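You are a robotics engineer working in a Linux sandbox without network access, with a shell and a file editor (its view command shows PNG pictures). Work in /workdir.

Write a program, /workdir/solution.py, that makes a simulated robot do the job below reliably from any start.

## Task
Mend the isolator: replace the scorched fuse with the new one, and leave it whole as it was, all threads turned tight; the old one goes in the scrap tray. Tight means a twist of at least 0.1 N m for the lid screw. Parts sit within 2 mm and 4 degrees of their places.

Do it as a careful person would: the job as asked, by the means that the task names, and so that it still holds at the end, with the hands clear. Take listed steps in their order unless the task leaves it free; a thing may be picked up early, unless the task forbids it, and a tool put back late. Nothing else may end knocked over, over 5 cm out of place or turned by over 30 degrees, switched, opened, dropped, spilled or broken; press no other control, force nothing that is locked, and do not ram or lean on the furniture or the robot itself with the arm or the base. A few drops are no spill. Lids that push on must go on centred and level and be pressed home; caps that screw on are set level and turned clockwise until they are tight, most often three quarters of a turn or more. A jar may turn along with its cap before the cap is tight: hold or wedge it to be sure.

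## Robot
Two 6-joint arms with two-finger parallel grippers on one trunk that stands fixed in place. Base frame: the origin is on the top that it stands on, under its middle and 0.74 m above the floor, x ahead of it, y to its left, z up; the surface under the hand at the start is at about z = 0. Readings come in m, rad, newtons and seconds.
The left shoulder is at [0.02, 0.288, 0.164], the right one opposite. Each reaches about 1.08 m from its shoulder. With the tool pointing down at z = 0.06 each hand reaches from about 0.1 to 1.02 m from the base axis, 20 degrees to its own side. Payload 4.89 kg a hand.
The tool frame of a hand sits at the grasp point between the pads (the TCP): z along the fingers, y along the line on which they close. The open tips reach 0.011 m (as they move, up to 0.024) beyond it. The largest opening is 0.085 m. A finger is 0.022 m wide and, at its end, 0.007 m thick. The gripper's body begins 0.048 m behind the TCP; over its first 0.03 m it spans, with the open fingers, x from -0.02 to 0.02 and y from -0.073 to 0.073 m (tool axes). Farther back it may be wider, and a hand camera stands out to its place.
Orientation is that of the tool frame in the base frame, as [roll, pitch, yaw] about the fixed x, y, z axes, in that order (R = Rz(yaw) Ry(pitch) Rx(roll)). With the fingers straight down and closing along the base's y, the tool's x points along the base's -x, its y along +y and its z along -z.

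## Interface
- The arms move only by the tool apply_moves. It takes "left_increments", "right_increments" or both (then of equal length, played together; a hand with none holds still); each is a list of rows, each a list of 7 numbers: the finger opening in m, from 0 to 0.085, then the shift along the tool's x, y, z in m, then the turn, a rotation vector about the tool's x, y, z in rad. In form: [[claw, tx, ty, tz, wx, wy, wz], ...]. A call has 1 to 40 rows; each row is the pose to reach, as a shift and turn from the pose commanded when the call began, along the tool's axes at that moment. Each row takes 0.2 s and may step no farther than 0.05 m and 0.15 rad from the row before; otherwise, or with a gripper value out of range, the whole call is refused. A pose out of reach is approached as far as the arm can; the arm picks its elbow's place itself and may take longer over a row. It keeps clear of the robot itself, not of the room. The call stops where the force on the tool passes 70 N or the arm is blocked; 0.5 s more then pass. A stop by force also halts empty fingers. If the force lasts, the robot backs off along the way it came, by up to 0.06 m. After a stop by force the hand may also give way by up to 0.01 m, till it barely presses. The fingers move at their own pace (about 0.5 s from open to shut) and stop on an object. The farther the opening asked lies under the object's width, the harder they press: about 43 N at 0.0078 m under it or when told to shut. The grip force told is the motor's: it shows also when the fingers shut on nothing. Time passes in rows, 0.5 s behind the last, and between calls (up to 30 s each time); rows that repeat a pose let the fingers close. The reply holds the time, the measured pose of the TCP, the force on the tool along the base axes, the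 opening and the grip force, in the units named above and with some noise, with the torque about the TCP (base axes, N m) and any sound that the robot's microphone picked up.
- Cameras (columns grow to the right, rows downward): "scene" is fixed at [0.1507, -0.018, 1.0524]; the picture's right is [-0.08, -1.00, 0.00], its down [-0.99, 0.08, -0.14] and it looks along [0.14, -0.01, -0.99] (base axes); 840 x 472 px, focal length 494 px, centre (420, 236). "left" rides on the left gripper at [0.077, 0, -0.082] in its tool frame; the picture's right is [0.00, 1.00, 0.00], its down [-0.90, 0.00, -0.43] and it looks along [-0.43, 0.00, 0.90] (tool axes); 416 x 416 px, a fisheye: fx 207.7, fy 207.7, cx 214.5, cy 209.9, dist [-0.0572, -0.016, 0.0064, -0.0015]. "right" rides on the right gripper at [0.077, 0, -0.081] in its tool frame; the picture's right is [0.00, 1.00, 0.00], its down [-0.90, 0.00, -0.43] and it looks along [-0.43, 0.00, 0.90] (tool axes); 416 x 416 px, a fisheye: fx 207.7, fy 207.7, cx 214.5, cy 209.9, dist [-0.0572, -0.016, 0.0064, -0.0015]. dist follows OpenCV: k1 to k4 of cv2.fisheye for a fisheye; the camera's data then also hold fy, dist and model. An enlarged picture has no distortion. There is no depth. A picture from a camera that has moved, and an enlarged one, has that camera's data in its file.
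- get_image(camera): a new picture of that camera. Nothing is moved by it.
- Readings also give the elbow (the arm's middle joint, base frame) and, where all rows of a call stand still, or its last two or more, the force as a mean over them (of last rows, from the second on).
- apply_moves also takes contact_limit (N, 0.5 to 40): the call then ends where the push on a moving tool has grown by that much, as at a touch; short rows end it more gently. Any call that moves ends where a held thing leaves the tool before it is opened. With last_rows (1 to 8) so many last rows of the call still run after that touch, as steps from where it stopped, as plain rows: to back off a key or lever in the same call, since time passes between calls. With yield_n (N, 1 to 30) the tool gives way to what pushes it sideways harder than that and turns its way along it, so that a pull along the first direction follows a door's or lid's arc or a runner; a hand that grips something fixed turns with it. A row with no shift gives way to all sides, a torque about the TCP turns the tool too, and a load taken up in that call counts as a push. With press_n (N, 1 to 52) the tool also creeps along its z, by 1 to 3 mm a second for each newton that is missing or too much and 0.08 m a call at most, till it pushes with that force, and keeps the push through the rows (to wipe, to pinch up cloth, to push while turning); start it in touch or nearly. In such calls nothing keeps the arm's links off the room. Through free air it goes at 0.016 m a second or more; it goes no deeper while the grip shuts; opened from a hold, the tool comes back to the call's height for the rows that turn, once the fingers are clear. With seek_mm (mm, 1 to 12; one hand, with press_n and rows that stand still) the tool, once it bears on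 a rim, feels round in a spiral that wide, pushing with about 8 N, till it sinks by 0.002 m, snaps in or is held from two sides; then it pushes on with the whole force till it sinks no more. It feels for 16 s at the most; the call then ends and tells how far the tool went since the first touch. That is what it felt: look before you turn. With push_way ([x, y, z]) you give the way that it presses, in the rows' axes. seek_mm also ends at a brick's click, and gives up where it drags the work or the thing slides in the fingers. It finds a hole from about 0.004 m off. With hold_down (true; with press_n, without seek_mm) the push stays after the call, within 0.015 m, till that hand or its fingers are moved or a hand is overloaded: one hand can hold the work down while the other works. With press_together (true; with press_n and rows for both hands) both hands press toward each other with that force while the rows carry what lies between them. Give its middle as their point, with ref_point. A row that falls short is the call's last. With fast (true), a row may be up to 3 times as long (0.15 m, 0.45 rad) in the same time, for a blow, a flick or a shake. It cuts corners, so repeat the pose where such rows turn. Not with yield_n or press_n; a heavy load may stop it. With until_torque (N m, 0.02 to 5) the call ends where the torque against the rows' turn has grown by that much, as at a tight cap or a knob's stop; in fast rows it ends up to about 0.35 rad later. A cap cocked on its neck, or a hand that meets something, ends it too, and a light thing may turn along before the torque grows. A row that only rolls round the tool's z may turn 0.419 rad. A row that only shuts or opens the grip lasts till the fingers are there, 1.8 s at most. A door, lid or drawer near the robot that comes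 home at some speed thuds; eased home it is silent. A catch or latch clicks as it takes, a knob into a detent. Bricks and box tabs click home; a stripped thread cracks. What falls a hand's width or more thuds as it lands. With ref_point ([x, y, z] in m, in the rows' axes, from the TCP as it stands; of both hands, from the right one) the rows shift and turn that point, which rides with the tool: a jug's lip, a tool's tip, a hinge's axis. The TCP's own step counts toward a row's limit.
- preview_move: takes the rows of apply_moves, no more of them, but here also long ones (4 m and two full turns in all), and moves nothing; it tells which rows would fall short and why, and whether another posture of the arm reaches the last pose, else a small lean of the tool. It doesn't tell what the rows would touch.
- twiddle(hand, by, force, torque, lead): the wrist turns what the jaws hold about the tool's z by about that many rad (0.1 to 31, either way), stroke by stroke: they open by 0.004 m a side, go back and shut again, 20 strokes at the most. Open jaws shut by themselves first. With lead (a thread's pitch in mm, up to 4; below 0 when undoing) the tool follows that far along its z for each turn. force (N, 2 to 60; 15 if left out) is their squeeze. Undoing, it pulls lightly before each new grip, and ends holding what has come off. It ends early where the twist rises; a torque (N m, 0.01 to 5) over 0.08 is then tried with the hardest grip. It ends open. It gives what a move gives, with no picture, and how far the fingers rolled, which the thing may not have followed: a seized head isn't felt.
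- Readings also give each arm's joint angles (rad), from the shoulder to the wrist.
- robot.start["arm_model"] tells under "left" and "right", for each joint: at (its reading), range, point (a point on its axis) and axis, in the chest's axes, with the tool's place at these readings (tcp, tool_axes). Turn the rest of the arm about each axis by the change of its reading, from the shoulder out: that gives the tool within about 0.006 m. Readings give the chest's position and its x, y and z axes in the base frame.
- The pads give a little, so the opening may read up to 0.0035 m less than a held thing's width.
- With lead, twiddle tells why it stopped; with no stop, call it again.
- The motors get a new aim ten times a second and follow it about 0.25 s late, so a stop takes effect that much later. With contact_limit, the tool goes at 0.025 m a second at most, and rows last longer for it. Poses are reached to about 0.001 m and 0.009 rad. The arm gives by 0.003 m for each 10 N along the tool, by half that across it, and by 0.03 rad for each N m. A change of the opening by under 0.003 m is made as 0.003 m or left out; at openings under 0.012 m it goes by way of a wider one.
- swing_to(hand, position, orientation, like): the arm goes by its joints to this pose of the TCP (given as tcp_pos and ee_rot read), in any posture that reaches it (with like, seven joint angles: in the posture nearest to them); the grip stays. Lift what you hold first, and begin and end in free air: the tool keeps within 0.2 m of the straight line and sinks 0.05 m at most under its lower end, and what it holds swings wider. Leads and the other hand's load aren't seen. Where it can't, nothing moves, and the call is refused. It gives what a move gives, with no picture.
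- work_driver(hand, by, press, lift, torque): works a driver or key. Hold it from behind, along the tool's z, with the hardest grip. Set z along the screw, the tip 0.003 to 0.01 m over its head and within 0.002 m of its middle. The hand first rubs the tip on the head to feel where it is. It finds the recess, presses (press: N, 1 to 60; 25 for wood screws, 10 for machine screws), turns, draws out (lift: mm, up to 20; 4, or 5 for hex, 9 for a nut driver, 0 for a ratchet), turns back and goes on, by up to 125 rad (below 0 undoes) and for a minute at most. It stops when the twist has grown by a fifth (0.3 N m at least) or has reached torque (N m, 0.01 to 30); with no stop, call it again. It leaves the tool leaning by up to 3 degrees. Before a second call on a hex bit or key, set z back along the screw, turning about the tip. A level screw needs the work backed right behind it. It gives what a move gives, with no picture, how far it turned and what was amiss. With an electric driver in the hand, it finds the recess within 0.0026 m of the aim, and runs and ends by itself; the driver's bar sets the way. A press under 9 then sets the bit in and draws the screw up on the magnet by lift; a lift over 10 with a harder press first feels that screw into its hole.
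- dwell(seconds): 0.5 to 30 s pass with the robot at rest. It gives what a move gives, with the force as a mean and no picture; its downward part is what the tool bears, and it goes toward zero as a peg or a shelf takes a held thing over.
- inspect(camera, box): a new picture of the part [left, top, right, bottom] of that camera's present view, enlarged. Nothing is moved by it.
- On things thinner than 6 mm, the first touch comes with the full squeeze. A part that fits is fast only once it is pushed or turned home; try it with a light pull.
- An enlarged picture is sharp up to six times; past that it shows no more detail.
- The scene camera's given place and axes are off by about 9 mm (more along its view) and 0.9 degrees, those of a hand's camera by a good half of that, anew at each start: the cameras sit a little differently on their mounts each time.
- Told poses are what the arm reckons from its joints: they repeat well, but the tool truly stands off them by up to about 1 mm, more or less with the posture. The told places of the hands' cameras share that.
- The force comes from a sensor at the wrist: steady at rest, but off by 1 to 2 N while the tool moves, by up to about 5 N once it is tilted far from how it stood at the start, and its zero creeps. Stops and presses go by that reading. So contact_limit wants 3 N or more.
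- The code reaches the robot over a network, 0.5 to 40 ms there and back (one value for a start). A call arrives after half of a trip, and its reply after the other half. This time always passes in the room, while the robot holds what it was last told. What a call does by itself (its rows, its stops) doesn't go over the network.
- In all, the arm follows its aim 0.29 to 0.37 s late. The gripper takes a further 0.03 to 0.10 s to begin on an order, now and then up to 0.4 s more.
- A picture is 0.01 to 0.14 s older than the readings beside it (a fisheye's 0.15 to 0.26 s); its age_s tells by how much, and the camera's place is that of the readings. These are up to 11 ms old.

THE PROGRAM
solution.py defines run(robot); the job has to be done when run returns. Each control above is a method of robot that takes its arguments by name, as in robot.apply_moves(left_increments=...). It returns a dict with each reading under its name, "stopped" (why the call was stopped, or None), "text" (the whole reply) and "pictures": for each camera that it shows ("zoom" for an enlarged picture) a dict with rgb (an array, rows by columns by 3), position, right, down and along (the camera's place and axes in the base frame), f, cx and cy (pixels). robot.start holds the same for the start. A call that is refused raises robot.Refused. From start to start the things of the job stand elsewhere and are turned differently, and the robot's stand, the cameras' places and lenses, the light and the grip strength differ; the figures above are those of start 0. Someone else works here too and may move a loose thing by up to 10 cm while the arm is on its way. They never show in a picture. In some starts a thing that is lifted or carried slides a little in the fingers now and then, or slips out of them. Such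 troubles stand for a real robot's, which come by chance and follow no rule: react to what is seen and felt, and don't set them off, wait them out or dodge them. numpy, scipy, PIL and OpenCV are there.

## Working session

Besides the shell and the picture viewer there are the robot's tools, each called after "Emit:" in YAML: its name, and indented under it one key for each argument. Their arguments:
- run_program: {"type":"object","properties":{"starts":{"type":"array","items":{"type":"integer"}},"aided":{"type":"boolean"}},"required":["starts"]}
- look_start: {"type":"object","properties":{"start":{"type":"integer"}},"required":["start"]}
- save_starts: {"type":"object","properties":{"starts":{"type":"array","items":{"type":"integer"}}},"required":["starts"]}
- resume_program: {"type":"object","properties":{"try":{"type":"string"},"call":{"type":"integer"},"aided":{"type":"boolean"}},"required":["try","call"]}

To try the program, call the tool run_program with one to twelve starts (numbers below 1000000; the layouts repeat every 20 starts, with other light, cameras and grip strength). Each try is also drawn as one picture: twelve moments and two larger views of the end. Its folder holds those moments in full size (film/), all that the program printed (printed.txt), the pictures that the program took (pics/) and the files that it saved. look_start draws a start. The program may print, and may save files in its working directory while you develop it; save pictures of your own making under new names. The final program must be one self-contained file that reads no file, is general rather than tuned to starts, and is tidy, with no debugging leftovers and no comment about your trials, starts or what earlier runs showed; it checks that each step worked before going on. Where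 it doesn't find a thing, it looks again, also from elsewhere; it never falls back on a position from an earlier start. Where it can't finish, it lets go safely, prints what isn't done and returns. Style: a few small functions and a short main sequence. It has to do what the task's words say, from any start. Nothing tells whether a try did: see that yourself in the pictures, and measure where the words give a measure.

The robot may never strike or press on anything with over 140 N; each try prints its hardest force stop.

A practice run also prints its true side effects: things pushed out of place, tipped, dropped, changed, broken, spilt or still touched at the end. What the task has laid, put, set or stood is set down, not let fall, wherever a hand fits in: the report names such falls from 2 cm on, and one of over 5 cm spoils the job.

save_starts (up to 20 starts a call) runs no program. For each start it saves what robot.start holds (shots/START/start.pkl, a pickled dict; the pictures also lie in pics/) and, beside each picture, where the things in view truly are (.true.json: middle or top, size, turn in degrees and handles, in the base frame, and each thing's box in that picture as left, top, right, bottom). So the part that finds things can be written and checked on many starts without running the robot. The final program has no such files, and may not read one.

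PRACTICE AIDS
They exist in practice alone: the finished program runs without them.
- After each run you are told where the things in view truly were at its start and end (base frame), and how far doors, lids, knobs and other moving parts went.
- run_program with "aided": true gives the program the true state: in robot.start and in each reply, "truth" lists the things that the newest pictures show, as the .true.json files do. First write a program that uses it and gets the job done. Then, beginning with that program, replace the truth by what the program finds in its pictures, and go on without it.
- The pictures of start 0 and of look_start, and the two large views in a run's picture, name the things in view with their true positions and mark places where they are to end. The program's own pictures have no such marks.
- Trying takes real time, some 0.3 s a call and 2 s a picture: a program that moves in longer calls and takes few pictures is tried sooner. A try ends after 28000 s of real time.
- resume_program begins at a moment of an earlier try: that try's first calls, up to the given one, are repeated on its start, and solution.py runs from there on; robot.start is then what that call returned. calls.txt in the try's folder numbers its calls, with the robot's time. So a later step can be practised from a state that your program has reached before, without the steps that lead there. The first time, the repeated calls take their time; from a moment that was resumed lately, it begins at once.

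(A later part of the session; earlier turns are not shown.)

Emit:
run_program:
  starts: [3,4,9,10,11,12,13,14,15,16]
  aided: true

```text
start 3: the program ran to its end; ended at 642 s after 393 calls; force stops 0; side effects: none; picture: runs/031_start3/film.png
truly, at the start (base frame, m): isolator middle [0.307, -0.067, 0.026], turned -79.0 degrees; isolator lid middle [0.314, -0.066, 0.059], turned -79.0 degrees; new fuse middle [0.447, -0.357, 0.011], turned 90.0 degrees; lid screw middle [0.298, 0.021, 0.049], turned -79.0 degrees; lid screw middle [0.33, -0.152, 0.049], turned -79.0 degrees; orange service plug middle [0.323, -0.113, 0.057], turned -79.0 degrees; scrap top [0.37, 0.185, 0.004], turned -88.0 degrees; leaflet middle [0.663, 0.014, 0.133], turned -93.0 degrees; scrap tray middle [0.37, 0.185, 0.011], turned -88.0 degrees; fuse rest middle [0.4, -0.255, 0.009], turned -87.0 degrees; electric cross screwdriver middle [0.29, -0.429, 0.159], turned -119.0 degrees; return tags bin middle [0.745, 0.46, 0.04], turned -88.0 degrees; way bar (green end pushed in: it drives in; red: o middle [0.286, -0.427, 0.108], slid to 0.005 (shut -0.005, open 0.005); screw stand middle [0.315, -0.255, 0.009], turned -92.0 degrees; electric cross screwdriver shaft middle [0.291, -0.429, 0.055], turned to -0.0 degrees (shut 0.0, open 360.0); tool block middle [0.291, -0.429, 0.035], turned -119.0 degrees
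truly, at the end (base frame, m): isolator middle [0.305, -0.067, 0.026], turned -80.0 degrees; isolator lid middle [0.311, -0.065, 0.059], turned -80.0 degrees; new fuse middle [0.307, -0.037, 0.027], turned 100.0 degrees; lid screw middle [0.296, 0.021, 0.049], turned 167.0 degrees; lid screw middle [0.327, -0.152, 0.049], turned -154.0 degrees; orange service plug middle [0.32, -0.113, 0.057], turned -80.0 degrees; scorched fuse middle [0.369, 0.186, 0.015], turned -88.0 degrees; scrap top [0.37, 0.185, 0.004], turned -88.0 degrees; electric cross screwdriver middle [0.291, -0.43, 0.159], turned -119.0 degrees; way bar (green end pushed in: it drives in; red: o middle [0.287, -0.428, 0.109], slid to 0.005 (shut -0.005, open 0.005); tool block middle [0.291, -0.429, 0.035], turned -119.0 degrees; fuse rest middle [0.4, -0.255, 0.009], turned -87.0 degrees; screw stand middle [0.315, -0.255, 0.009], turned -92.0 degrees
truly, parts that move: way bar (green end pushed in: it drives in; red: o slides from -5 (shut) to 5 (open) mm: 5 at the start, -5 to 5 on the way, 5 at the end; electric cross screwdriver shaft turns from 0 (shut) to 360 (open) degrees: -0 at the start, -0 to 5505.9 on the way, 2347.5 at the end
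['== done 393 642'] ['choose 0.01 [ 0.3124 -0.0568  0.145 ]', 'choose 0.01 [ 0.3124 -0.0569  0.145 ]', 'choose 0.01 [ 0.3109 -0.0557  0.145 ]'] == done 393 642

start 4: the program ran to its end; ended at 110 s after 57 calls; force stops 0; side effects: none; picture: runs/031_start4/film.png
truly, at the start (base frame, m): isolator middle [0.17, -0.165, 0.026], turned -103.0 degrees; isolator lid middle [0.176, -0.167, 0.059], turned -103.0 degrees; new fuse middle [0.372, -0.278, 0.011], turned -36.0 degrees; lid screw middle [0.157, -0.253, 0.049], turned -103.0 degrees; orange service plug middle [0.165, -0.214, 0.057], turned -103.0 degrees; scrap top [0.32, 0.085, 0.004], turned -88.0 degrees; leaflet middle [0.615, -0.08, 0.133], turned -93.0 degrees; electric cross screwdriver middle [0.205, -0.509, 0.159], turned -89.0 degrees; way bar (green end pushed in: it drives in; red: o middle [0.2, -0.509, 0.108], slid to 0.005 (shut -0.005, open 0.005); fuse rest middle [0.35, -0.355, 0.009], turned -87.0 degrees; electric cross screwdriver shaft middle [0.205, -0.509, 0.055], turned to -0.0 degrees (shut 0.0, open 360.0); tool block middle [0.206, -0.509, 0.035], turned -89.0 degrees; screw stand middle [0.265, -0.355, 0.009], turned -92.0 degrees; scrap tray middle [0.32, 0.085, 0.011], turned -88.0 degrees
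truly, at the end (base frame, m): isolator middle [0.17, -0.165, 0.026], turned -103.0 degrees; isolator lid middle [0.176, -0.167, 0.059], turned -103.0 degrees; new fuse middle [0.372, -0.278, 0.011], turned -36.0 degrees; orange service plug middle [0.289, -0.23, 0.027], turned -103.0 degrees; scrap top [0.32, 0.085, 0.004], turned -88.0 degrees; screw stand middle [0.265, -0.355, 0.009], turned -92.0 degrees; fuse rest middle [0.35, -0.355, 0.009], turned -87.0 degrees; way bar (green end pushed in: it drives in; red: o middle [0.2, -0.509, 0.108], slid to 0.005 (shut -0.005, open 0.005); electric cross screwdriver middle [0.205, -0.509, 0.159], turned -89.0 degrees; electric cross screwdriver shaft middle [0.205, -0.509, 0.055], turned to -0.0 degrees (shut 0.0, open 360.0); tool block middle [0.206, -0.509, 0.035], turned -89.0 degrees; scrap tray middle [0.32, 0.085, 0.011], turned -88.0 degrees; leaflet middle [0.615, -0.08, 0.133], turned -93.0 degrees
truly, parts that move: way bar (green end pushed in: it drives in; red: o slides from -5 (shut) to 5 (open) mm: 5 at the start, 5 to 5 on the way, 5 at the end; electric cross screwdriver shaft turns from 0 (shut) to 360 (open) degrees: -0 at the start, -0 to -0 on the way, -0 at the end
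['== undo the lid screws 57 110'] ['tight -1.0 0.02 [ 0.2145 -0.4307  0.2783]'] <run_path>.Failed: the way is blocked

start 9: the program ran to its end; ended at 585 s after 354 calls; force stops 0; side effects: none; picture: runs/031_start9/film.png
truly, at the start (base frame, m): isolator middle [0.311, -0.123, 0.026], turned -91.0 degrees; isolator lid middle [0.318, -0.123, 0.059], turned -91.0 degrees; new fuse middle [0.436, -0.213, 0.011], turned 161.0 degrees; lid screw middle [0.32, -0.035, 0.049], turned -91.0 degrees; lid screw middle [0.316, -0.211, 0.049], turned -91.0 degrees; orange service plug middle [0.317, -0.171, 0.057], turned -91.0 degrees; scrap top [0.32, 0.135, 0.004], turned -88.0 degrees; leaflet middle [0.646, -0.176, 0.133], turned -94.0 degrees; scrap tray middle [0.32, 0.135, 0.011], turned -88.0 degrees; fuse rest middle [0.35, -0.305, 0.009], turned -87.0 degrees; return tags bin middle [0.695, 0.41, 0.04], turned -88.0 degrees
truly, at the end (base frame, m): isolator middle [0.31, -0.123, 0.026], turned -92.0 degrees; isolator lid middle [0.316, -0.122, 0.059], turned -92.0 degrees; new fuse middle [0.318, -0.093, 0.027], turned -92.0 degrees; lid screw middle [0.32, -0.035, 0.049], turned -90.0 degrees; lid screw middle [0.314, -0.211, 0.049], turned -151.0 degrees; orange service plug middle [0.315, -0.171, 0.057], turned -92.0 degrees; scorched fuse middle [0.32, 0.137, 0.015], turned -87.0 degrees; scrap top [0.32, 0.135, 0.004], turned -88.0 degrees; electric cross screwdriver middle [0.212, -0.497, 0.159], turned -115.0 degrees; way bar (green end pushed in: it drives in; red: o middle [0.208, -0.493, 0.109], slid to 0.005 (shut -0.005, open 0.005); fuse rest middle [0.35, -0.305, 0.009], turned -87.0 degrees; screw stand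 middle [0.265, -0.305, 0.009], turned -92.0 degrees; leaflet middle [0.646, -0.176, 0.133], turned -94.0 degrees; tool block middle [0.212, -0.494, 0.035], turned -115.0 degrees
truly, parts that move: electric cross screwdriver shaft turns from 0 (shut) to 360 (open) degrees: -0 at the start, -99.8 to 6311.9 on the way, 3171.1 at the end; way bar (green end pushed in: it drives in; red: o slides from -5 (shut) to 5 (open) mm: 5 at the start, -5 to 5 on the way, 5 at the end
['== done 354 585'] [] == done 354 585

start 10: the program ran to its end; ended at 648 s after 412 calls; force stops 0; side effects: none; picture: runs/031_start10/film.png
truly, at the start (base frame, m): isolator middle [0.231, -0.092, 0.026], turned -71.0 degrees; isolator lid middle [0.237, -0.09, 0.059], turned -71.0 degrees; new fuse middle [0.446, -0.255, 0.011], turned -97.0 degrees; lid screw middle [0.208, -0.007, 0.049], turned -71.0 degrees; lid screw middle [0.266, -0.173, 0.049], turned -71.0 degrees; orange service plug middle [0.253, -0.135, 0.057], turned -71.0 degrees; scrap top [0.32, 0.135, 0.004], turned -88.0 degrees; leaflet middle [0.652, -0.007, 0.133], turned -87.0 degrees; return tags bin middle [0.695, 0.41, 0.04], turned -88.0 degrees; scrap tray middle [0.32, 0.135, 0.011], turned -88.0 degrees; fuse rest middle [0.35, -0.305, 0.009], turned -87.0 degrees; electric cross screwdriver middle [0.238, -0.466, 0.159], turned -109.0 degrees
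truly, at the end (base frame, m): isolator middle [0.23, -0.1, 0.026], turned -72.0 degrees; isolator lid middle [0.236, -0.098, 0.059], turned -72.0 degrees; new fuse middle [0.227, -0.07, 0.027], turned -72.0 degrees; lid screw middle [0.209, -0.014, 0.049], turned -60.0 degrees; lid screw middle [0.264, -0.182, 0.049], turned -83.0 degrees; orange service plug middle [0.251, -0.144, 0.057], turned -72.0 degrees; scorched fuse middle [0.32, 0.137, 0.015], turned -88.0 degrees; scrap top [0.32, 0.135, 0.004], turned -88.0 degrees; electric cross screwdriver middle [0.236, -0.467, 0.159], turned -109.0 degrees; way bar (green end pushed in: it drives in; red: o middle [0.232, -0.465, 0.108], slid to 0.005 (shut -0.005, open 0.005); fuse rest middle [0.35, -0.305, 0.009], turned -87.0 degrees; screw stand middle [0.265, -0.305, 0.009], turned -92.0 degrees; tool block middle [0.239, -0.466, 0.035], turned -109.0 degrees
truly, parts that move: way bar (green end pushed in: it drives in; red: o slides from -5 (shut) to 5 (open) mm: 5 at the start, -5 to 5 on the way, 5 at the end; electric cross screwdriver shaft turns from 0 (shut) to 360 (open) degrees: -0 at the start, -69.6 to 5339.6 on the way, 2183.9 at the end
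['== done 412 648'] ['choose 0.01 [ 0.2344 -0.0817  0.145 ]', 'short [0.2296 0.3603 6.9996]', 'choose 0.01 [ 0.233  -0.0887  0.145 ]'] == done 412 648

start 11: the program ran to its end; ended at 631 s after 414 calls; force stops 0; side effects: wj drivers power is still touched; picture: runs/031_start11/film.png
truly, at the start (base frame, m): isolator middle [0.238, -0.105, 0.026], turned -59.0 degrees; isolator lid middle [0.244, -0.101, 0.059], turned -59.0 degrees; new fuse middle [0.448, -0.35, 0.011], turned 66.0 degrees; lid screw middle [0.199, -0.026, 0.049], turned -59.0 degrees; lid screw middle [0.289, -0.177, 0.049], turned -59.0 degrees; orange service plug middle [0.268, -0.143, 0.057], turned -59.0 degrees; scrap top [0.32, 0.135, 0.004], turned -88.0 degrees; electric cross screwdriver middle [0.27, -0.484, 0.159], turned -91.0 degrees; way bar (green end pushed in: it drives in; red: o middle [0.266, -0.484, 0.108], slid to 0.005 (shut -0.005, open 0.005); electric cross screwdriver shaft middle [0.271, -0.485, 0.055], turned to -0.0 degrees (shut 0.0, open 360.0); tool block middle [0.271, -0.485, 0.035], turned -91.0 degrees; fuse rest middle [0.35, -0.305, 0.009], turned -87.0 degrees; leaflet middle [0.629, -0.151, 0.133], turned -99.0 degrees; screw stand middle [0.265, -0.305, 0.009], turned -92.0 degrees; scrap tray middle [0.32, 0.135, 0.011], turned -88.0 degrees; return tags bin middle [0.695, 0.41, 0.04], turned -88.0 degrees
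truly, at the end (base frame, m): isolator middle [0.239, -0.104, 0.026], turned -59.0 degrees; isolator lid middle [0.244, -0.101, 0.059], turned -59.0 degrees; new fuse middle [0.229, -0.076, 0.027], turned 121.0 degrees; lid screw middle [0.199, -0.026, 0.053], turned 135.0 degrees; lid screw middle [0.289, -0.176, 0.053], turned 152.0 degrees; orange service plug middle [0.129, -0.15, 0.027], turned -60.0 degrees; scorched fuse middle [0.32, 0.136, 0.015], turned -88.0 degrees; scrap top [0.32, 0.135, 0.004], turned -88.0 degrees; electric cross screwdriver middle [0.289, -0.176, 0.236], turned -60.0 degrees; way bar (green end pushed in: it drives in; red: o middle [0.293, -0.174, 0.186], slid to -0.005 (shut -0.005, open 0.005); electric cross screwdriver shaft middle [0.289, -0.176, 0.132], turned to 16232.1 degrees (shut 0.0, open 360.0); screw stand middle [0.265, -0.305, 0.009], turned -92.0 degrees; fuse rest middle [0.35, -0.305, 0.009], turned -87.0 degrees; leaflet middle [0.629, -0.151, 0.133], turned -99.0 degrees; tool block middle [0.271, -0.484, 0.035], turned -90.0 degrees; scrap tray middle [0.32, 0.135, 0.011], turned -88.0 degrees
truly, parts that move: way bar (green end pushed in: it drives in; red: o slides from -5 (shut) to 5 (open) mm: 5 at the start, -5 to 5 on the way, -5 at the end; electric cross screwdriver shaft turns from 0 (shut) to 360 (open) degrees: -0 at the start, -0 to 16232.1 on the way, 16232.1 at the end
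['== tighten the lid screws 282 441'] ['choose -0.011 [ 0.4475 -0.3552  0.1365]', 'choose -0.01 [ 0.4478 -0.3509  0.1365]', 'HIT 211 press the new fuse in', 'HIT 212 press the new fuse in', 'choose 0.01 [ 0.2393 -0.0944  0.145 ]'] <run_path>.Failed: a lid screw does not turn

start 12: the program ran to its end; ended at 612 s after 390 calls; force stops 0; side effects: none; picture: runs/031_start12/film.png
truly, at the start (base frame, m): isolator middle [0.426, -0.039, 0.026], turned -110.0 degrees; isolator lid middle [0.432, -0.041, 0.059], turned -110.0 degrees; new fuse middle [0.373, -0.189, 0.011], turned 30.0 degrees; lid screw middle [0.463, 0.041, 0.049], turned -110.0 degrees; lid screw middle [0.402, -0.124, 0.049], turned -110.0 degrees; orange service plug middle [0.416, -0.086, 0.057], turned -110.0 degrees; scrap top [0.37, 0.185, 0.004], turned -88.0 degrees; leaflet middle [0.689, -0.122, 0.133], turned -90.0 degrees; fuse rest middle [0.41, -0.295, 0.009], turned -68.0 degrees; scrap tray middle [0.37, 0.185, 0.011], turned -88.0 degrees; screw stand middle [0.315, -0.255, 0.009], turned -92.0 degrees; electric cross screwdriver middle [0.244, -0.431, 0.159], turned -114.0 degrees; way bar (green end pushed in: it drives in; red: o middle [0.24, -0.429, 0.108], slid to 0.005 (shut -0.005, open 0.005); tool block middle [0.245, -0.432, 0.035], turned -114.0 degrees; return tags bin middle [0.745, 0.46, 0.04], turned -88.0 degrees
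truly, at the end (base frame, m): isolator middle [0.425, -0.039, 0.026], turned -111.0 degrees; isolator lid middle [0.431, -0.041, 0.059], turned -111.0 degrees; new fuse middle [0.442, -0.013, 0.027], turned 69.0 degrees; lid screw middle [0.462, 0.041, 0.049], turned -147.0 degrees; lid screw middle [0.4, -0.123, 0.049], turned -60.0 degrees; orange service plug middle [0.323, 0.003, 0.025], turned -79.0 degrees; scorched fuse middle [0.37, 0.187, 0.015], turned -88.0 degrees; scrap top [0.37, 0.185, 0.004], turned -88.0 degrees; scrap tray middle [0.37, 0.185, 0.011], turned -88.0 degrees; screw stand middle [0.315, -0.255, 0.009], turned -92.0 degrees; fuse rest middle [0.41, -0.295, 0.009], turned -68.0 degrees; leaflet middle [0.689, -0.122, 0.133], turned -90.0 degrees; tool block middle [0.245, -0.432, 0.035], turned -114.0 degrees
truly, parts that move: way bar (green end pushed in: it drives in; red: o slides from -5 (shut) to 5 (open) mm: 5 at the start, -5 to 5 on the way, 5 at the end; electric cross screwdriver shaft turns from 0 (shut) to 360 (open) degrees: -0 at the start, -27.4 to 5508.1 on the way, 2309.2 at the end
['== press the plug home 377 589'] ['choose 0.01 [ 0.4352 -0.0329  0.145 ]', 'choose 0.005 [ 0.3722 -0.1906  0.1365]', 'choose 0.004 [ 0.3725 -0.189   0.1365]', 'choose 0.01 [ 0.4351 -0.0328  0.145 ]'] <run_path>.Lost: the plug slipped out of the fingers

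start 13: the program ran to its end; ended at 568 s after 361 calls; force stops 0; side effects: none; picture: runs/031_start13/film.png
truly, at the start (base frame, m): isolator middle [0.182, -0.08, 0.026], turned -93.0 degrees; isolator lid middle [0.189, -0.08, 0.059], turned -93.0 degrees; new fuse middle [0.314, -0.2, 0.011], turned -4.0 degrees; lid screw middle [0.194, 0.008, 0.049], turned -93.0 degrees; lid screw middle [0.183, -0.168, 0.049], turned -93.0 degrees; orange service plug middle [0.186, -0.128, 0.057], turned -93.0 degrees; scrap top [0.32, 0.135, 0.004], turned -88.0 degrees; electric cross screwdriver middle [0.375, -0.461, 0.159], turned -52.0 degrees; leaflet middle [0.641, -0.149, 0.133], turned -88.0 degrees; way bar (green end pushed in: it drives in; red: o middle [0.371, -0.464, 0.108], slid to 0.005 (shut -0.005, open 0.005); electric cross screwdriver shaft middle [0.376, -0.461, 0.055], turned to -0.0 degrees (shut 0.0, open 360.0); tool block middle [0.376, -0.461, 0.035], turned -52.0 degrees; scrap tray middle [0.32, 0.135, 0.011], turned -88.0 degrees; fuse rest middle [0.35, -0.305, 0.009], turned -87.0 degrees; return tags bin middle [0.695, 0.41, 0.04], turned -88.0 degrees
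truly, at the end (base frame, m): isolator middle [0.181, -0.081, 0.026], turned -94.0 degrees; isolator lid middle [0.188, -0.081, 0.059], turned -94.0 degrees; new fuse middle [0.19, -0.051, 0.027], turned 86.0 degrees; lid screw middle [0.193, 0.007, 0.049], turned 153.0 degrees; lid screw middle [0.182, -0.169, 0.049], turned -52.0 degrees; orange service plug middle [0.185, -0.129, 0.057], turned -94.0 degrees; scorched fuse middle [0.319, 0.136, 0.015], turned -88.0 degrees; scrap top [0.32, 0.135, 0.004], turned -88.0 degrees; electric cross screwdriver middle [0.375, -0.458, 0.159], turned -52.0 degrees; way bar (green end pushed in: it drives in; red: o middle [0.371, -0.462, 0.109], slid to 0.005 (shut -0.005, open 0.005); fuse rest middle [0.35, -0.305, 0.009], turned -87.0 degrees; tool block middle [0.375, -0.46, 0.035], turned -52.0 degrees; screw stand middle [0.265, -0.305, 0.009], turned -92.0 degrees; leaflet middle [0.641, -0.149, 0.133], turned -88.0 degrees
truly, parts that move: way bar (green end pushed in: it drives in; red: o slides from -5 (shut) to 5 (open) mm: 5 at the start, -5 to 5 on the way, 5 at the end; electric cross screwdriver shaft turns from 0 (shut) to 360 (open) degrees: -0 at the start, -0 to 5312.7 on the way, 2202.9 at the end
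['== done 361 568'] ['choose 0.01 [ 0.1886 -0.0711  0.145 ]', 'choose 0.01 [ 0.1886 -0.071   0.145 ]'] == done 361 568

start 14: the program ran to its end; ended at 277 s after 162 calls; force stops 0; side effects: none; picture: runs/031_start14/film.png
truly, at the start (base frame, m): isolator middle [0.313, -0.09, 0.026], turned -88.0 degrees; isolator lid middle [0.319, -0.09, 0.059], turned -88.0 degrees; lid screw middle [0.317, -0.002, 0.049], turned -88.0 degrees; lid screw middle [0.322, -0.178, 0.049], turned -88.0 degrees; orange service plug middle [0.32, -0.138, 0.057], turned -88.0 degrees; scrap top [0.32, 0.135, 0.004], turned -88.0 degrees; leaflet middle [0.527, -0.136, 0.133], turned -94.0 degrees; scrap tray middle [0.32, 0.135, 0.011], turned -88.0 degrees; return tags bin middle [0.695, 0.41, 0.04], turned -88.0 degrees; fuse rest middle [0.35, -0.305, 0.009], turned -87.0 degrees
truly, at the end (base frame, m): isolator middle [0.312, -0.09, 0.026], turned -88.0 degrees; yellow fuse guard middle [0.191, 0.12, 0.007], turned -88.0 degrees; isolator lid middle [0.49, -0.49, 0.013], turned -89.0 degrees; new fuse middle [0.173, -0.097, 0.011], turned -85.0 degrees; lid screw middle [0.487, -0.402, 0.011], turned 28.0 degrees; lid screw middle [0.492, -0.578, 0.011], turned -114.0 degrees; orange service plug middle [0.19, -0.19, 0.027], turned -88.0 degrees; scorched fuse middle [0.318, -0.06, 0.028], turned -88.0 degrees; scrap top [0.32, 0.135, 0.004], turned -88.0 degrees; scrap tray middle [0.32, 0.135, 0.011], turned -88.0 degrees; leaflet middle [0.527, -0.136, 0.133], turned -94.0 degrees; screw stand middle [0.265, -0.305, 0.009], turned -92.0 degrees; fuse rest middle [0.35, -0.305, 0.009], turned -87.0 degrees
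truly, parts that move: way bar (green end pushed in: it drives in; red: o slides from -5 (shut) to 5 (open) mm: 5 at the start, -5 to 5 on the way, -5 at the end; electric cross screwdriver shaft turns from 0 (shut) to 360 (open) degrees: -0 at the start, -178.5 to 5403 on the way, 5403 at the end
['== take the guard off 148 254'] ['choose 0.008 [0.19   0.1101 0.0256]'] <run_path>.Lost: the guard slipped out of the fingers

start 15: the program ran to its end; ended at 647 s after 430 calls; force stops 0; side effects: none; picture: runs/031_start15/film.png
truly, at the start (base frame, m): isolator middle [0.354, -0.095, 0.026], turned -108.0 degrees; isolator lid middle [0.36, -0.097, 0.059], turned -108.0 degrees; new fuse middle [0.422, -0.352, 0.011], turned -177.0 degrees; lid screw middle [0.387, -0.013, 0.049], turned -108.0 degrees; lid screw middle [0.333, -0.181, 0.049], turned -108.0 degrees; orange service plug middle [0.345, -0.143, 0.057], turned -108.0 degrees; scrap top [0.32, 0.135, 0.004], turned -88.0 degrees; electric cross screwdriver middle [0.421, -0.46, 0.159], turned -77.0 degrees; way bar (green end pushed in: it drives in; red: o middle [0.416, -0.461, 0.108], slid to 0.005 (shut -0.005, open 0.005); leaflet middle [0.598, -0.131, 0.133], turned -97.0 degrees; scrap tray middle [0.32, 0.135, 0.011], turned -88.0 degrees; tool block middle [0.422, -0.46, 0.035], turned -77.0 degrees; return tags bin middle [0.695, 0.41, 0.04], turned -88.0 degrees; fuse rest middle [0.35, -0.305, 0.009], turned -87.0 degrees
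truly, at the end (base frame, m): isolator middle [0.353, -0.096, 0.026], turned -109.0 degrees; isolator lid middle [0.36, -0.099, 0.059], turned -109.0 degrees; new fuse middle [0.369, -0.07, 0.027], turned -109.0 degrees; lid screw middle [0.388, -0.015, 0.049], turned -103.0 degrees; lid screw middle [0.331, -0.182, 0.049], turned -24.0 degrees; orange service plug middle [0.344, -0.144, 0.057], turned -109.0 degrees; scorched fuse middle [0.32, 0.136, 0.015], turned -87.0 degrees; scrap top [0.32, 0.135, 0.004], turned -88.0 degrees; electric cross screwdriver middle [0.419, -0.459, 0.159], turned -77.0 degrees; fuse rest middle [0.35, -0.305, 0.009], turned -87.0 degrees; tool block middle [0.42, -0.459, 0.035], turned -77.0 degrees; screw stand middle [0.265, -0.305, 0.009], turned -92.0 degrees; leaflet middle [0.598, -0.131, 0.133], turned -97.0 degrees
truly, parts that move: way bar (green end pushed in: it drives in; red: o slides from -5 (shut) to 5 (open) mm: 5 at the start, -5 to 5 on the way, 5 at the end; electric cross screwdriver shaft turns from 0 (shut) to 360 (open) degrees: -0 at the start, -0 to 4989.6 on the way, 1810.4 at the end
['== done 430 647'] ['choose 0.01 [ 0.3634 -0.0886  0.145 ]', 'short [-0.7422  0.5109 -4.6956]', 'short [ 0.0113 -0.0019 -4.5073]'] == done 430 647

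start 16: the program ran to its end; ended at 638 s after 396 calls; force stops 0; side effects: none; picture: runs/031_start16/film.png
truly, at the start (base frame, m): isolator middle [0.269, -0.114, 0.026], turned -105.0 degrees; isolator lid middle [0.275, -0.115, 0.059], turned -105.0 degrees; new fuse middle [0.101, -0.041, 0.011], turned -80.0 degrees; lid screw middle [0.298, -0.03, 0.049], turned -105.0 degrees; lid screw middle [0.253, -0.2, 0.049], turned -105.0 degrees; orange service plug middle [0.263, -0.162, 0.057], turned -105.0 degrees; scrap top [0.22, 0.135, 0.004], turned -88.0 degrees; leaflet middle [0.528, -0.07, 0.133], turned -90.0 degrees; electric cross screwdriver middle [0.211, -0.453, 0.159], turned -109.0 degrees; way bar (green end pushed in: it drives in; red: o middle [0.207, -0.452, 0.108], slid to 0.005 (shut -0.005, open 0.005); fuse rest middle [0.25, -0.305, 0.009], turned -87.0 degrees; electric cross screwdriver shaft middle [0.212, -0.454, 0.055], turned to -0.0 degrees (shut 0.0, open 360.0)
truly, at the end (base frame, m): isolator middle [0.268, -0.113, 0.026], turned -105.0 degrees; isolator lid middle [0.274, -0.115, 0.059], turned -105.0 degrees; lid screw middle [0.297, -0.03, 0.049], turned 55.0 degrees; lid screw middle [0.251, -0.2, 0.049], turned 99.0 degrees; orange service plug middle [0.261, -0.161, 0.057], turned -105.0 degrees; scorched fuse middle [0.22, 0.136, 0.015], turned -88.0 degrees; scrap top [0.22, 0.135, 0.004], turned -88.0 degrees; electric cross screwdriver middle [0.21, -0.451, 0.159], turned -109.0 degrees; way bar (green end pushed in: it drives in; red: o middle [0.206, -0.451, 0.108], slid to 0.005 (shut -0.005, open 0.005); fuse rest middle [0.25, -0.305, 0.009], turned -87.0 degrees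; leaflet middle [0.528, -0.07, 0.133], turned -90.0 degrees; tool block middle [0.212, -0.453, 0.035], turned -109.0 degrees; return tags bin middle [0.595, 0.41, 0.04], turned -88.0 degrees; screw stand middle [0.165, -0.305, 0.009], turned -92.0 degrees
truly, parts that move: way bar (green end pushed in: it drives in; red: o slides from -5 (shut) to 5 (open) mm: 5 at the start, -5 to 5 on the way, 5 at the end; electric cross screwdriver shaft turns from 0 (shut) to 360 (open) degrees: -0 at the start, -0 to 5046.2 on the way, 1875.8 at the end
['== done 396 638'] ['choose 0.01 [ 0.2773 -0.1058  0.145 ]', 'choose 0.002 [ 0.2028 -0.1238  0.1338]', 'choose 0.002 [ 0.2071 -0.1194  0.1338]', 'choose 0.01 [ 0.2774 -0.1057  0.145 ]'] == done 396 638
```

```bash
cd /workdir/dev && wc -l src/*.py && cat src/a_*.py src/b0_*.py src/c_*.py
```

```text
   61 src/a_geom.py
   98 src/b0_parts.py
  239 src/c_vision.py
  176 src/d_arm.py
   86 src/e_bench.py
  307 src/f_handle.py
  105 src/g_driver.py
   22 src/h_job.py
 1094 total
"""Mend the isolator: swap its scorched fuse for the new one and close it up again."""
from functools import cached_property

import cv2
import numpy as np
from numpy.linalg import inv, norm
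from scipy.optimize import least_squares
from scipy.spatial import ConvexHull
from scipy.spatial.transform import Rotation

UP = np.array([0., 0., 1.])


class Failed(Exception):
    """A step that could not be done."""


class Lost(Failed):
    """What the hand held has left the fingers."""


# ---------------------------------------------------------------- poses (4 x 4 matrices)

def at(x=0., y=0., z=0., yaw=0.):
    return spin(0, 0, yaw, (x, y, z))


def spin(wx, wy, wz, shift=(0, 0, 0)):
    pose = np.eye(4)
    pose[:3, :3], pose[:3, 3] = Rotation.from_rotvec([wx, wy, wz]).as_matrix(), shift
    return pose


def down(x, y, z, yaw=0., lean=0.):
    """Fingers down; the camera looks along yaw, and a negative lean lowers it."""
    return at(x, y, z, yaw) @ spin(0, np.pi + lean, 0)


def raised(pose, height):
    return at(z=height) @ pose


def carry(pose, points):
    return np.asarray(points, float) @ pose[:3, :3].T + pose[:3, 3]


def rotvec(pose):
    return Rotation.from_matrix(pose[:3, :3]).as_rotvec()


def heading(pose):
    """Yaw of a level part or of a tool that leans about its closing axis."""
    return np.arctan2(-pose[0, 1], pose[1, 1])


def wrap(angle):
    return (angle + np.pi) % (2 * np.pi) - np.pi


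def apart(a, b):
    return norm(a[:2, 3] - b[:2, 3])


# ---------------------------------------------------------------- the things of the job

def both(half, middle=0.):
    return middle - half, middle + half


def cuboid(x, y, z):
    return np.array([(a, b, c) for a in x for b in y for c in z], float)


def post(radius, z, x=0., y=0.):
    return np.array([(x + radius * np.cos(a), y + radius * np.sin(a), c) for a in np.arange(24) * np.pi / 12 for c in z])


def roller(radius, x):
    return post(radius, x)[:, ::-1] + UP * 0.011


def rounded(half_x, half_y, z, radius):
    ball = np.array([v for v in np.ndindex(3, 3, 3) if v != (1, 1, 1)]) - 1.
    core = cuboid(both(half_x - radius), both(half_y - radius), (z[0] + radius, z[1] - radius))
    points = (core[:, None] + radius * ball / norm(ball, axis=1, keepdims=True)).reshape(-1, 3)
    return points[ConvexHull(points).vertices]


class Part:
    """A thing's shape, as coloured convex patches (later ones in front) with its foot at the origin, the marks that it
    is known by, and its handling: grips (poses of the tool), widths (between the fingers, along its x and y), home (its place in the
    isolator), lead (how deep it goes in) and push (the force that seats it)."""

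    def __init__(self, name, patches, period=np.pi, marks=None, grips=(), widths=(), home=None, lead=0., push=8):
        self.name, self.patches, self.period, self.marks = name, patches, period, marks or patches
        self.grips, self.widths, self.home, self.lead, self.push = grips, widths, home, lead, push
        corners = np.vstack([points for _, points in patches])
        low, high = corners.min(axis=0), corners.max(axis=0)
        self.middle, self.half = (low + high) / 2, (high - low) / 2
        border = np.array([v for v in np.ndindex(5, 5) if {0, 4} & set(v)]) / 2 - 1
        self.rise = np.ptp(self.marks[0][1][:, 2]) / 2
        self.ring = np.c_[border * (self.half[:2] + 0.006), np.full(len(border), self.marks[0][1][:, 2].min() + self.rise)]
        self.spots, random = [], np.random.default_rng(0)
        for colour, points in self.marks:
            a, b = points[random.integers(len(points), size=(2, 24))]
            inside = a + (b - a) * random.random((24, 1))
            self.spots.append((colour, 0.85 * inside + 0.15 * points.mean(axis=0)))

    def width(self, grip):
        return self.widths[np.abs(grip[:2, 1]).argmax()]

    def opening(self, grip):
        return self.width(grip) + (0.028 if self is DRIVER else 0.014)

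    def bounds(self, margin=0.):
        return cuboid(*(both(half + margin, middle) for half, middle in zip(self.half, self.middle)))


def pinches(x, z, yaw=0., leans=(0,)):
    """Grips from both sides, with the lowest corner of the fingertips at that height."""
    return [down(x, 0, z + 0.011 * abs(np.sin(lean)), yaw + turn, lean) @ at(z=-0.024) for turn in (0, np.pi) for lean in leans]


def fuse(name, patches, body):
    marks = [('other', roller(0.011, (-0.029, -0.005))), ('other', roller(0.011, (0.005, 0.029))), *body]
    leans = 0, 0.3, -0.3, 0.55, -0.55, 0.8
    return Part(name, patches, marks=marks, grips=pinches(0, 0.0025, 0, leans) + pinches(0, -0.002, np.pi / 2, leans),
                widths=(0.057, 0.022), home=at(-0.03, 0, 0.0165), lead=0.012, push=45)


LID = Part('lid', [('dark', cuboid(both(0.1), both(0.055), (0.006, 0.01))),
                   ('pale', cuboid(both(0.0427, -0.02), both(0.0112, 0.034), [0.01])),
                   ('yellow', cuboid(both(0.0502, -0.02), both(0.0112, -0.036), [0.01]))], 2 * np.pi,
           grips=pinches(-0.01, 0.011), widths=(0, 0.012), home=at(z=0.046), lead=0.014)
PLUG = Part('plug', [('orange', rounded(0.017, 0.024, (0.0273, 0.0317), 0.001)),
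                     ('orange', rounded(0.0111, 0.018, (0, 0.03), 0.0038)),
                     ('orange', rounded(0.008, 0.0197, (0.03, 0.054), 0.003))],
            grips=pinches(0, 0.034, np.pi / 2), widths=(0.016, 0.039), home=at(0.048, 0, 0.03), lead=0.025, push=50)
GUARD = Part('guard', [('yellow', cuboid(both(0.0435), both(half, side * middle), z)) for side in (1, -1) for half, middle, z in
                       ((0.009, 0.0287, (0, 0.0045)), (0.001, 0.0208, (0, 0.014)), (0.011, 0.0108, (0.0115, 0.014)))],
             marks=[('yellow', cuboid(both(0.0435), both(0.0377), (0, 0.0045)))],
             grips=pinches(0, 0.0015), widths=(0.087, 0.044), home=at(-0.03, 0, 0.03), lead=0.012)
NEW_FUSE = fuse('new fuse', [('other', roller(0.0108, (0.005, 0.0286))), ('green', roller(0.0106, both(0.005))),
                             ('pale', roller(0.0108, (-0.0286, -0.005)))],
                [('pale', roller(0.0105, (-0.014, -0.005))), ('pale', roller(0.0105, (0.005, 0.014)))])
OLD_FUSE = fuse('scorched fuse', [('other', roller(0.0108, both(0.0286)))], [('other', roller(0.0105, both(0.006)))])
BOX = Part('isolator', [('other', cuboid(both(0.122), both(0.0624), (0, 0.006))),
                        ('other', cuboid(both(0.0995), both(0.0546), (0.006, 0.052)))], 2 * np.pi,
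           marks=[('other', cuboid(both(0.0995), both(0.0546), (0, 0.052))),
                  ('dark', cuboid(both(0.012, 0.048), both(0.02), [0.035])),
                  ('orange', cuboid(both(0.007, -0.046), both(0.005, -0.067), [0.033])),
                  ('red', cuboid(both(0.006, 0.048), both(0.005, -0.067), [0.033]))])
TRAY = Part('scrap tray', [('red', rounded(0.065, 0.05, (0, 0.022), 0.003))])
BLOCK = Part('tool block', [('orange', cuboid(both(0.0525), both(0.035), (0, 0.07)))])
DRIVER = Part('screwdriver', [('blue', rounded(0.021, 0.021, (0.113, 0.22), 0.006))],
              grips=[down(0, 0, 0.186, yaw, -lean) @ at(z=-0.008) for yaw in (0, -0.3) for lean in (0.26, 0.45, 0.6, 0.75)],
              widths=(0.042, 0.042), home=at(z=0.006))
DOCK = Part('screwdriver in its block', BLOCK.patches + [('blue', carry(DRIVER.home, DRIVER.patches[0][1]))])
BIT = [('black', post(0.0032, (0.014, 0.06))), ('black', np.vstack([post(0.0025, (0.005, 0.015)), [0, 0, 0]]))]


# ---------------------------------------------------------------- seeing

# For each colour, the mix of red, green and blue that falls where a patch of it ends.
CONTRAST = {'orange': (1, -1, 0), 'red': (1, -1, 0), 'yellow': (0.5, 0.5, -1), 'blue': (-0.5, -0.5, 1),
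            'pale': (1, 0, 0), 'dark': (0.5, -1, 0), 'other': (1, -1.5, 0.5), 'black': (-0.2, -0.2, -0.6),
            'green': (-1, 1.5, -0.5)}
GRID = np.stack(np.meshgrid(np.arange(-0.05, 0.8, 0.005), np.arange(-0.75, 0.6, 0.005), 0., indexing='ij'), -1)[:, :, 0]


def ramp(value, low, high):
    return np.clip((value - low) / (high - low), 0, 1)


def sample(image, pixels, outside=0.):
    flat = pixels.reshape(-1, 2).astype(np.float32)
    flat = np.pad(flat, ((0, 1024 - len(flat) % 1024), (0, 0))).reshape(-1, 1024, 2)
    values = cv2.remap(image, flat, None, cv2.INTER_LINEAR, borderValue=outside)
    return values.ravel()[:pixels.size // 2].reshape(pixels.shape[:-1])


def camera_pose(data):
    return np.vstack([np.c_[data['right'], data['down'], data['along'], data['position']], [0, 0, 0, 1]])


def project(lens, points):
    """Pixels of points given in the camera's frame."""
    x, y, z = np.moveaxis(points, -1, 0)
    scale = 1 / np.maximum(z, 0.01)
    if lens.get('model') == 'fisheye':
        radius = np.hypot(x, y) + 1e-9
        angle = np.arctan2(radius, z)
        scale = angle * np.polyval([*lens['dist'][::-1], 1], angle ** 2) / radius
    return np.stack([lens['f'] * x * scale + lens['cx'], lens.get('fy', lens['f']) * y * scale + lens['cy']], -1)


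class Picture:
    """A hand camera's picture, placed by the hand's pose and the camera's measured mounting error."""

    def __init__(self, data, hand_pose, gap, mount):
        self.data, self.hand_pose, self.gap = data, hand_pose, gap
        self.rgb = cv2.GaussianBlur(data['rgb'].astype(np.float32), (0, 0), 0.7)
        self.told = camera_pose(data)
        self.to_camera = inv(self.told @ mount)
        self.clear = np.zeros(self.rgb.shape[:2], np.float32)
        self.clear[3:-3, 3:-3] = 1
        for sign in (1, -1):
            self.cover(carry(hand_pose, cuboid(both(0.012), sign * (gap / 2 + np.array([0, 0.01])), (-0.03, 0.026 - 1.8 * gap ** 2))))
            self.cover(carry(hand_pose, cuboid(both(0.016), sign * (gap / 2 + np.array([0.002, 0.035])), (-0.06, -0.012))))
        self.cover(carry(hand_pose, cuboid((-0.1, 0.02), both(0.075), (-0.065, -0.035))))

    def cover(self, points):
        cv2.fillConvexPoly(self.clear, cv2.convexHull(self.project(points).astype(np.int32)), 0)

    def project(self, points):
        return project(self.data, carry(self.to_camera, points))

    @cached_property
    def colours(self):
        """How much each pixel is of each colour, from 0 to 1."""
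        red, green, blue = np.moveaxis(np.log(self.rgb + 8), -1, 0)
        warm, cool, light = red - green, blue - green, np.log(self.rgb.max(axis=2) + 8)
        mat = ramp(-warm, 0.17, 0.3) * ramp(-cool, -0.1, 0.03)
        light -= np.median(light[mat > 0.5]) if (mat > 0.5).mean() > 0.05 else np.log(135)
        grey = ramp(-np.hypot(warm, cool), -0.3, -0.15)
        return {'green': mat, 'other': 1 - mat,
                'orange': ramp(warm, 0.17, 0.3) * ramp(-cool, 0.08, 0.2),
                'red': ramp(warm, 0.45, 0.7) * ramp(cool, -0.35, -0.2),
                'yellow': ramp(-cool, 0.25, 0.45) * ramp(-np.abs(warm - 0.07), -0.28, -0.16),
                'blue': ramp(cool, 0.12, 0.3) * ramp(-warm, 0, 0.15),
                'pale': grey * ramp(light, -0.05, 0.2),
                'dark': grey * ramp(-light, -0.25, -0.05) * ramp(light, -1.2, -0.9),
                'black': ramp(-light, 0.5, 0.8)}

    def likeness(self, colour, points, unseen=0.4):
        image = self.colours[colour] * self.clear + unseen * (1 - self.clear)
        return sample(image.astype(np.float32), self.project(points), unseen)

    def pixels_per_metre(self, point):
        return self.data['f'] / norm(carry(self.to_camera, point))


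def placed(poses, points):
    return points @ poses[:, :3, :3].transpose(0, 2, 1) + poses[:, None, :3, 3]


def search(picture, part, poses):
    """Score many poses of a part at once: its colours have to be where it is, and to end round its outline."""
    score = np.ones(len(poses))
    for colour, points in part.spots:
        score *= 0.1 + 0.9 * picture.likeness(colour, placed(poses, points)).mean(axis=1)
    ring = placed(poses, part.ring)
    far = ((ring - ring.mean(axis=1, keepdims=True)) * (ring - picture.told[:3, 3]))[..., :2].sum(axis=2) > 0
    ring[..., 2] += np.where(far, part.rise, -part.rise)
    return score ** (1 / len(part.spots)) * (1 - picture.likeness(part.marks[0][0], ring).mean(axis=1))


def lattice(centre, span, step, yaws, heights=(0,)):
    """Level poses round a centre pose."""
    offsets = np.arange(-round(span / step), round(span / step) + 1) * step
    places = np.stack(np.meshgrid(offsets, offsets, heights), -1).reshape(-1, 3) + centre[:3, 3]
    return spread(places, [at(yaw=yaw) @ centre for yaw in yaws])


def spread(places, turns):
    poses = np.tile(np.array(turns), (len(places), 1, 1))
    poses[:, :3, 3] = np.repeat(places, len(turns), axis=0)
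    return poses


def best_of(pictures, part, poses):
    """The pose that suits the pictures best, and its best score in any one of them."""
    chunks = np.array_split(poses, len(poses) // 20000 + 1)
    scores = np.array([np.concatenate([search(picture, part, chunk) for chunk in chunks]) for picture in pictures])
    best = (scores.mean(axis=0) + scores.max(axis=0)).argmax()
    return poses[best], scores[:, best].max()


def detect(pictures, part, height):
    """The likeliest level pose of a part anywhere on the mat, and its score."""
    colour, points = part.marks[-1]
    key, circle, found = points.mean(axis=0), post(1, [0])[::2], []
    for picture in pictures:
        places = GRID.reshape(-1, 3) + UP * (height + key[2])
        places = places[picture.likeness(colour, places[:, None] + 0.002 * circle, 0).mean(axis=1) > 0.4]
        places = places[picture.likeness('green', places[:, None] + (norm(part.half[:2]) + 0.03) * circle).mean(axis=1) > 0.3]
        if len(places):
            poses = spread(places, [at(yaw=yaw) for yaw in np.arange(0, part.period, np.pi / 24)]) @ at(*-key)
            poses = lattice(best_of([picture], part, poses)[0], 0.02, 0.005, np.radians(np.arange(-16, 17, 4)))
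            found.append(lattice(best_of([picture], part, poses)[0], 0.006, 0.002, np.radians(np.arange(-4, 5, 2))))
    return best_of(pictures, part, np.concatenate(found)) if found else (None, 0.)


def outlines(picture, patches, pose):
    """For each convex patch: its colour, and the visible points of its outline with their normals in the picture."""
    hulls = [picture.project(carry(pose, points)).astype(np.float32) for _, points in patches]
    for index, (colour, points) in enumerate(patches):
        order = cv2.convexHull(hulls[index], returnPoints=False).ravel()
        corners = hulls[index][np.r_[order, order[0]]]
        length = np.r_[0, np.cumsum(norm(np.diff(corners, axis=0), axis=1))]
        marks = np.linspace(0, length[-1], int(np.clip(length[-1] / 5, 16, 120)), endpoint=False) + 0.5
        rim = np.stack([np.interp(marks, length, axis) for axis in points[np.r_[order, order[0]]].T], 1)
        along = np.diff(corners, axis=0)[np.minimum(np.searchsorted(length, marks) - 1, len(order) - 1)]
        normals = along[:, ::-1] * [1, -1] / (norm(along, axis=1, keepdims=True) + 1e-9)
        free = picture.clear.copy()
        for other, (tint, _) in enumerate(patches):
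            if other > index or (other < index and tint == colour):
                cv2.fillConvexPoly(free, cv2.convexHull(hulls[other].round().astype(np.int32)), 0)
        seen = sample(free, picture.project(carry(pose, rim)) + 2 * normals) > 0.99
        if colour in CONTRAST:
            yield colour, rim[seen], normals[seen]


def edges(picture, patches, pose, reach):
    """Outline points, normals, and where along each normal the picture has the edge (nan: nowhere within reach)."""
    steps, found = np.arange(-round(2 * reach) - 2, round(2 * reach) + 3) / 2, []
    for colour, rim, normals in outlines(picture, patches, pose):
        if not len(rim):
            continue
        pixels = picture.project(carry(pose, rim))
        profile = sample(picture.rgb @ np.float32(CONTRAST[colour]), pixels[:, None] + steps[:, None] * normals[:, None], np.nan)
        fall = np.nan_to_num(profile[:, :-2] - profile[:, 2:])
        peaks = (fall[:, 1:-1] >= fall[:, :-2]) & (fall[:, 1:-1] > fall[:, 2:])
        best = np.argmax(peaks * fall[:, 1:-1] * np.exp(-0.7 * (steps[2:-2] / reach) ** 2), axis=1)
        before, peak, after = (fall[np.arange(len(best)), best + k] for k in range(3))
        offset = steps[2:-2][best] + 0.25 * (before - after) / np.minimum(before - 2 * peak + after, -1e-6)
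        offset[(peak < 2.5) | ~peaks[np.arange(len(best)), best]] = np.nan
        found.append((rim, normals, (pixels * normals).sum(1) + offset))
    return [np.concatenate(column) for column in zip(*found)] if found else (np.zeros((0, 3)), np.zeros((0, 2)), np.zeros(0))


def misfit(picture, pose, rim, normals, goal):
    return np.nan_to_num((picture.project(carry(pose, rim)) * normals).sum(1) - goal, nan=99.)


def sharpest(picture, part, poses):
    """Of poses round the middle one, the index of that whose colours and outline suit the picture best."""
    middle, falls = poses[len(poses) // 2], [np.zeros((len(poses), 1))]
    step = max(1., 0.0012 * picture.pixels_per_metre(carry(middle, part.middle)))
    for colour, rim, normals in outlines(picture, part.patches, middle):
        image = cv2.GaussianBlur(picture.rgb @ np.float32(CONTRAST[colour]), (0, 0), step / 2)
        pixels = picture.project(placed(poses, rim))
        falls.append(sample(image, pixels - step * normals, np.nan) - sample(image, pixels + step * normals, np.nan))
    crisp = np.tanh(np.nan_to_num(np.hstack(falls)).clip(0) / 20).mean(axis=1)
    return (search(picture, part, poses) * (0.1 + crisp)).argmax()


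def agreement(picture, patches, pose):
    """The share of the outline that lies on edges, in the direction where it is least."""
    within = max(1.2, 0.0006 * picture.pixels_per_metre(carry(pose, patches[0][1].mean(axis=0))))
    rim, normals, goal = edges(picture, patches, pose, 2 * within)
    good = normals[np.abs(misfit(picture, pose, rim, normals, goal)) < within]
    return np.linalg.eigvals(inv(normals.T @ normals + np.eye(2)) @ good.T @ good).real.min()


def fit(picture, patches, place, slack, reach=0.003):
    """The pose, made by place() of some numbers near zero, that lays the outline on the picture's edges.

    Each number is drawn toward zero as by one pixel's misfit where it is as large as its slack."""
    numbers = np.zeros(len(slack))
    scale = picture.pixels_per_metre(carry(place(numbers), patches[0][1].mean(axis=0)))
    for share in (1, 0.7, 0.4, 0.25):
        width = max(reach * share * scale, 2.5)
        matches = edges(picture, patches, place(numbers), width)

        def errors(values):
            error = misfit(picture, place(values * slack), *matches)[np.isfinite(matches[2])]
            return np.r_[error, values]
        numbers = least_squares(errors, numbers / slack, loss='cauchy', f_scale=width / 4, max_nfev=20).x * slack
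    return place(numbers)


def locate(picture, part, guess, span, heights=(0,), tilt=1e-5):
    """The pose of a resting part near a guess."""
    poses = lattice(guess, span, 0.002, np.arange(-8, 9) * min(0.002 / part.half.max(), 0.03), heights)
    near = poses[sharpest(picture, part, poses)] @ at(*part.middle)
    slack = np.array([0.005, 0.005, 0.005 if len(heights) > 1 else 1e-6, tilt, tilt, 0.1])
    return fit(picture, part.patches, lambda n: near @ spin(*n[3:], n[:3]) @ at(*-part.middle), slack)


def calibrate(views, part, pose):
    """The camera's mounting error, from pictures of one resting part taken from all sides."""
    level = [*pose[:2, 3], heading(pose)]
    matches = []
    for picture in views:
        near = best_of([picture], part, lattice(pose, 0.03, 0.003, np.radians([-4, -2, 0, 2, 4]), (-0.012, 0, 0.012)))[0]
        near = locate(picture, part, near, 0.008, np.arange(-2, 3) * 0.006)
        matches.append(edges(picture, part.patches, near, 2.5))

    def errors(n):
        for picture in views:
            picture.to_camera = inv(picture.told @ spin(*n[3:6], n[6:9]))
        found = [misfit(picture, at(n[0], n[1], pose[2, 3], n[2]), *m)[np.isfinite(m[2])] for picture, m in zip(views, matches)]
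        return np.r_[np.concatenate(found), n[3:6] / 0.02, n[6:9] / 0.01]
    result = least_squares(errors, [*level, 0, 0, 0, 0, 0, 0], x_scale='jac', loss='soft_l1')
    result = least_squares(errors, result.x, x_scale='jac', loss='cauchy', f_scale=0.6)
    n = result.x
    return spin(*n[3:6], n[6:9]), at(n[0], n[1], pose[2, 3], n[2]), np.median(np.abs(result.fun))
```

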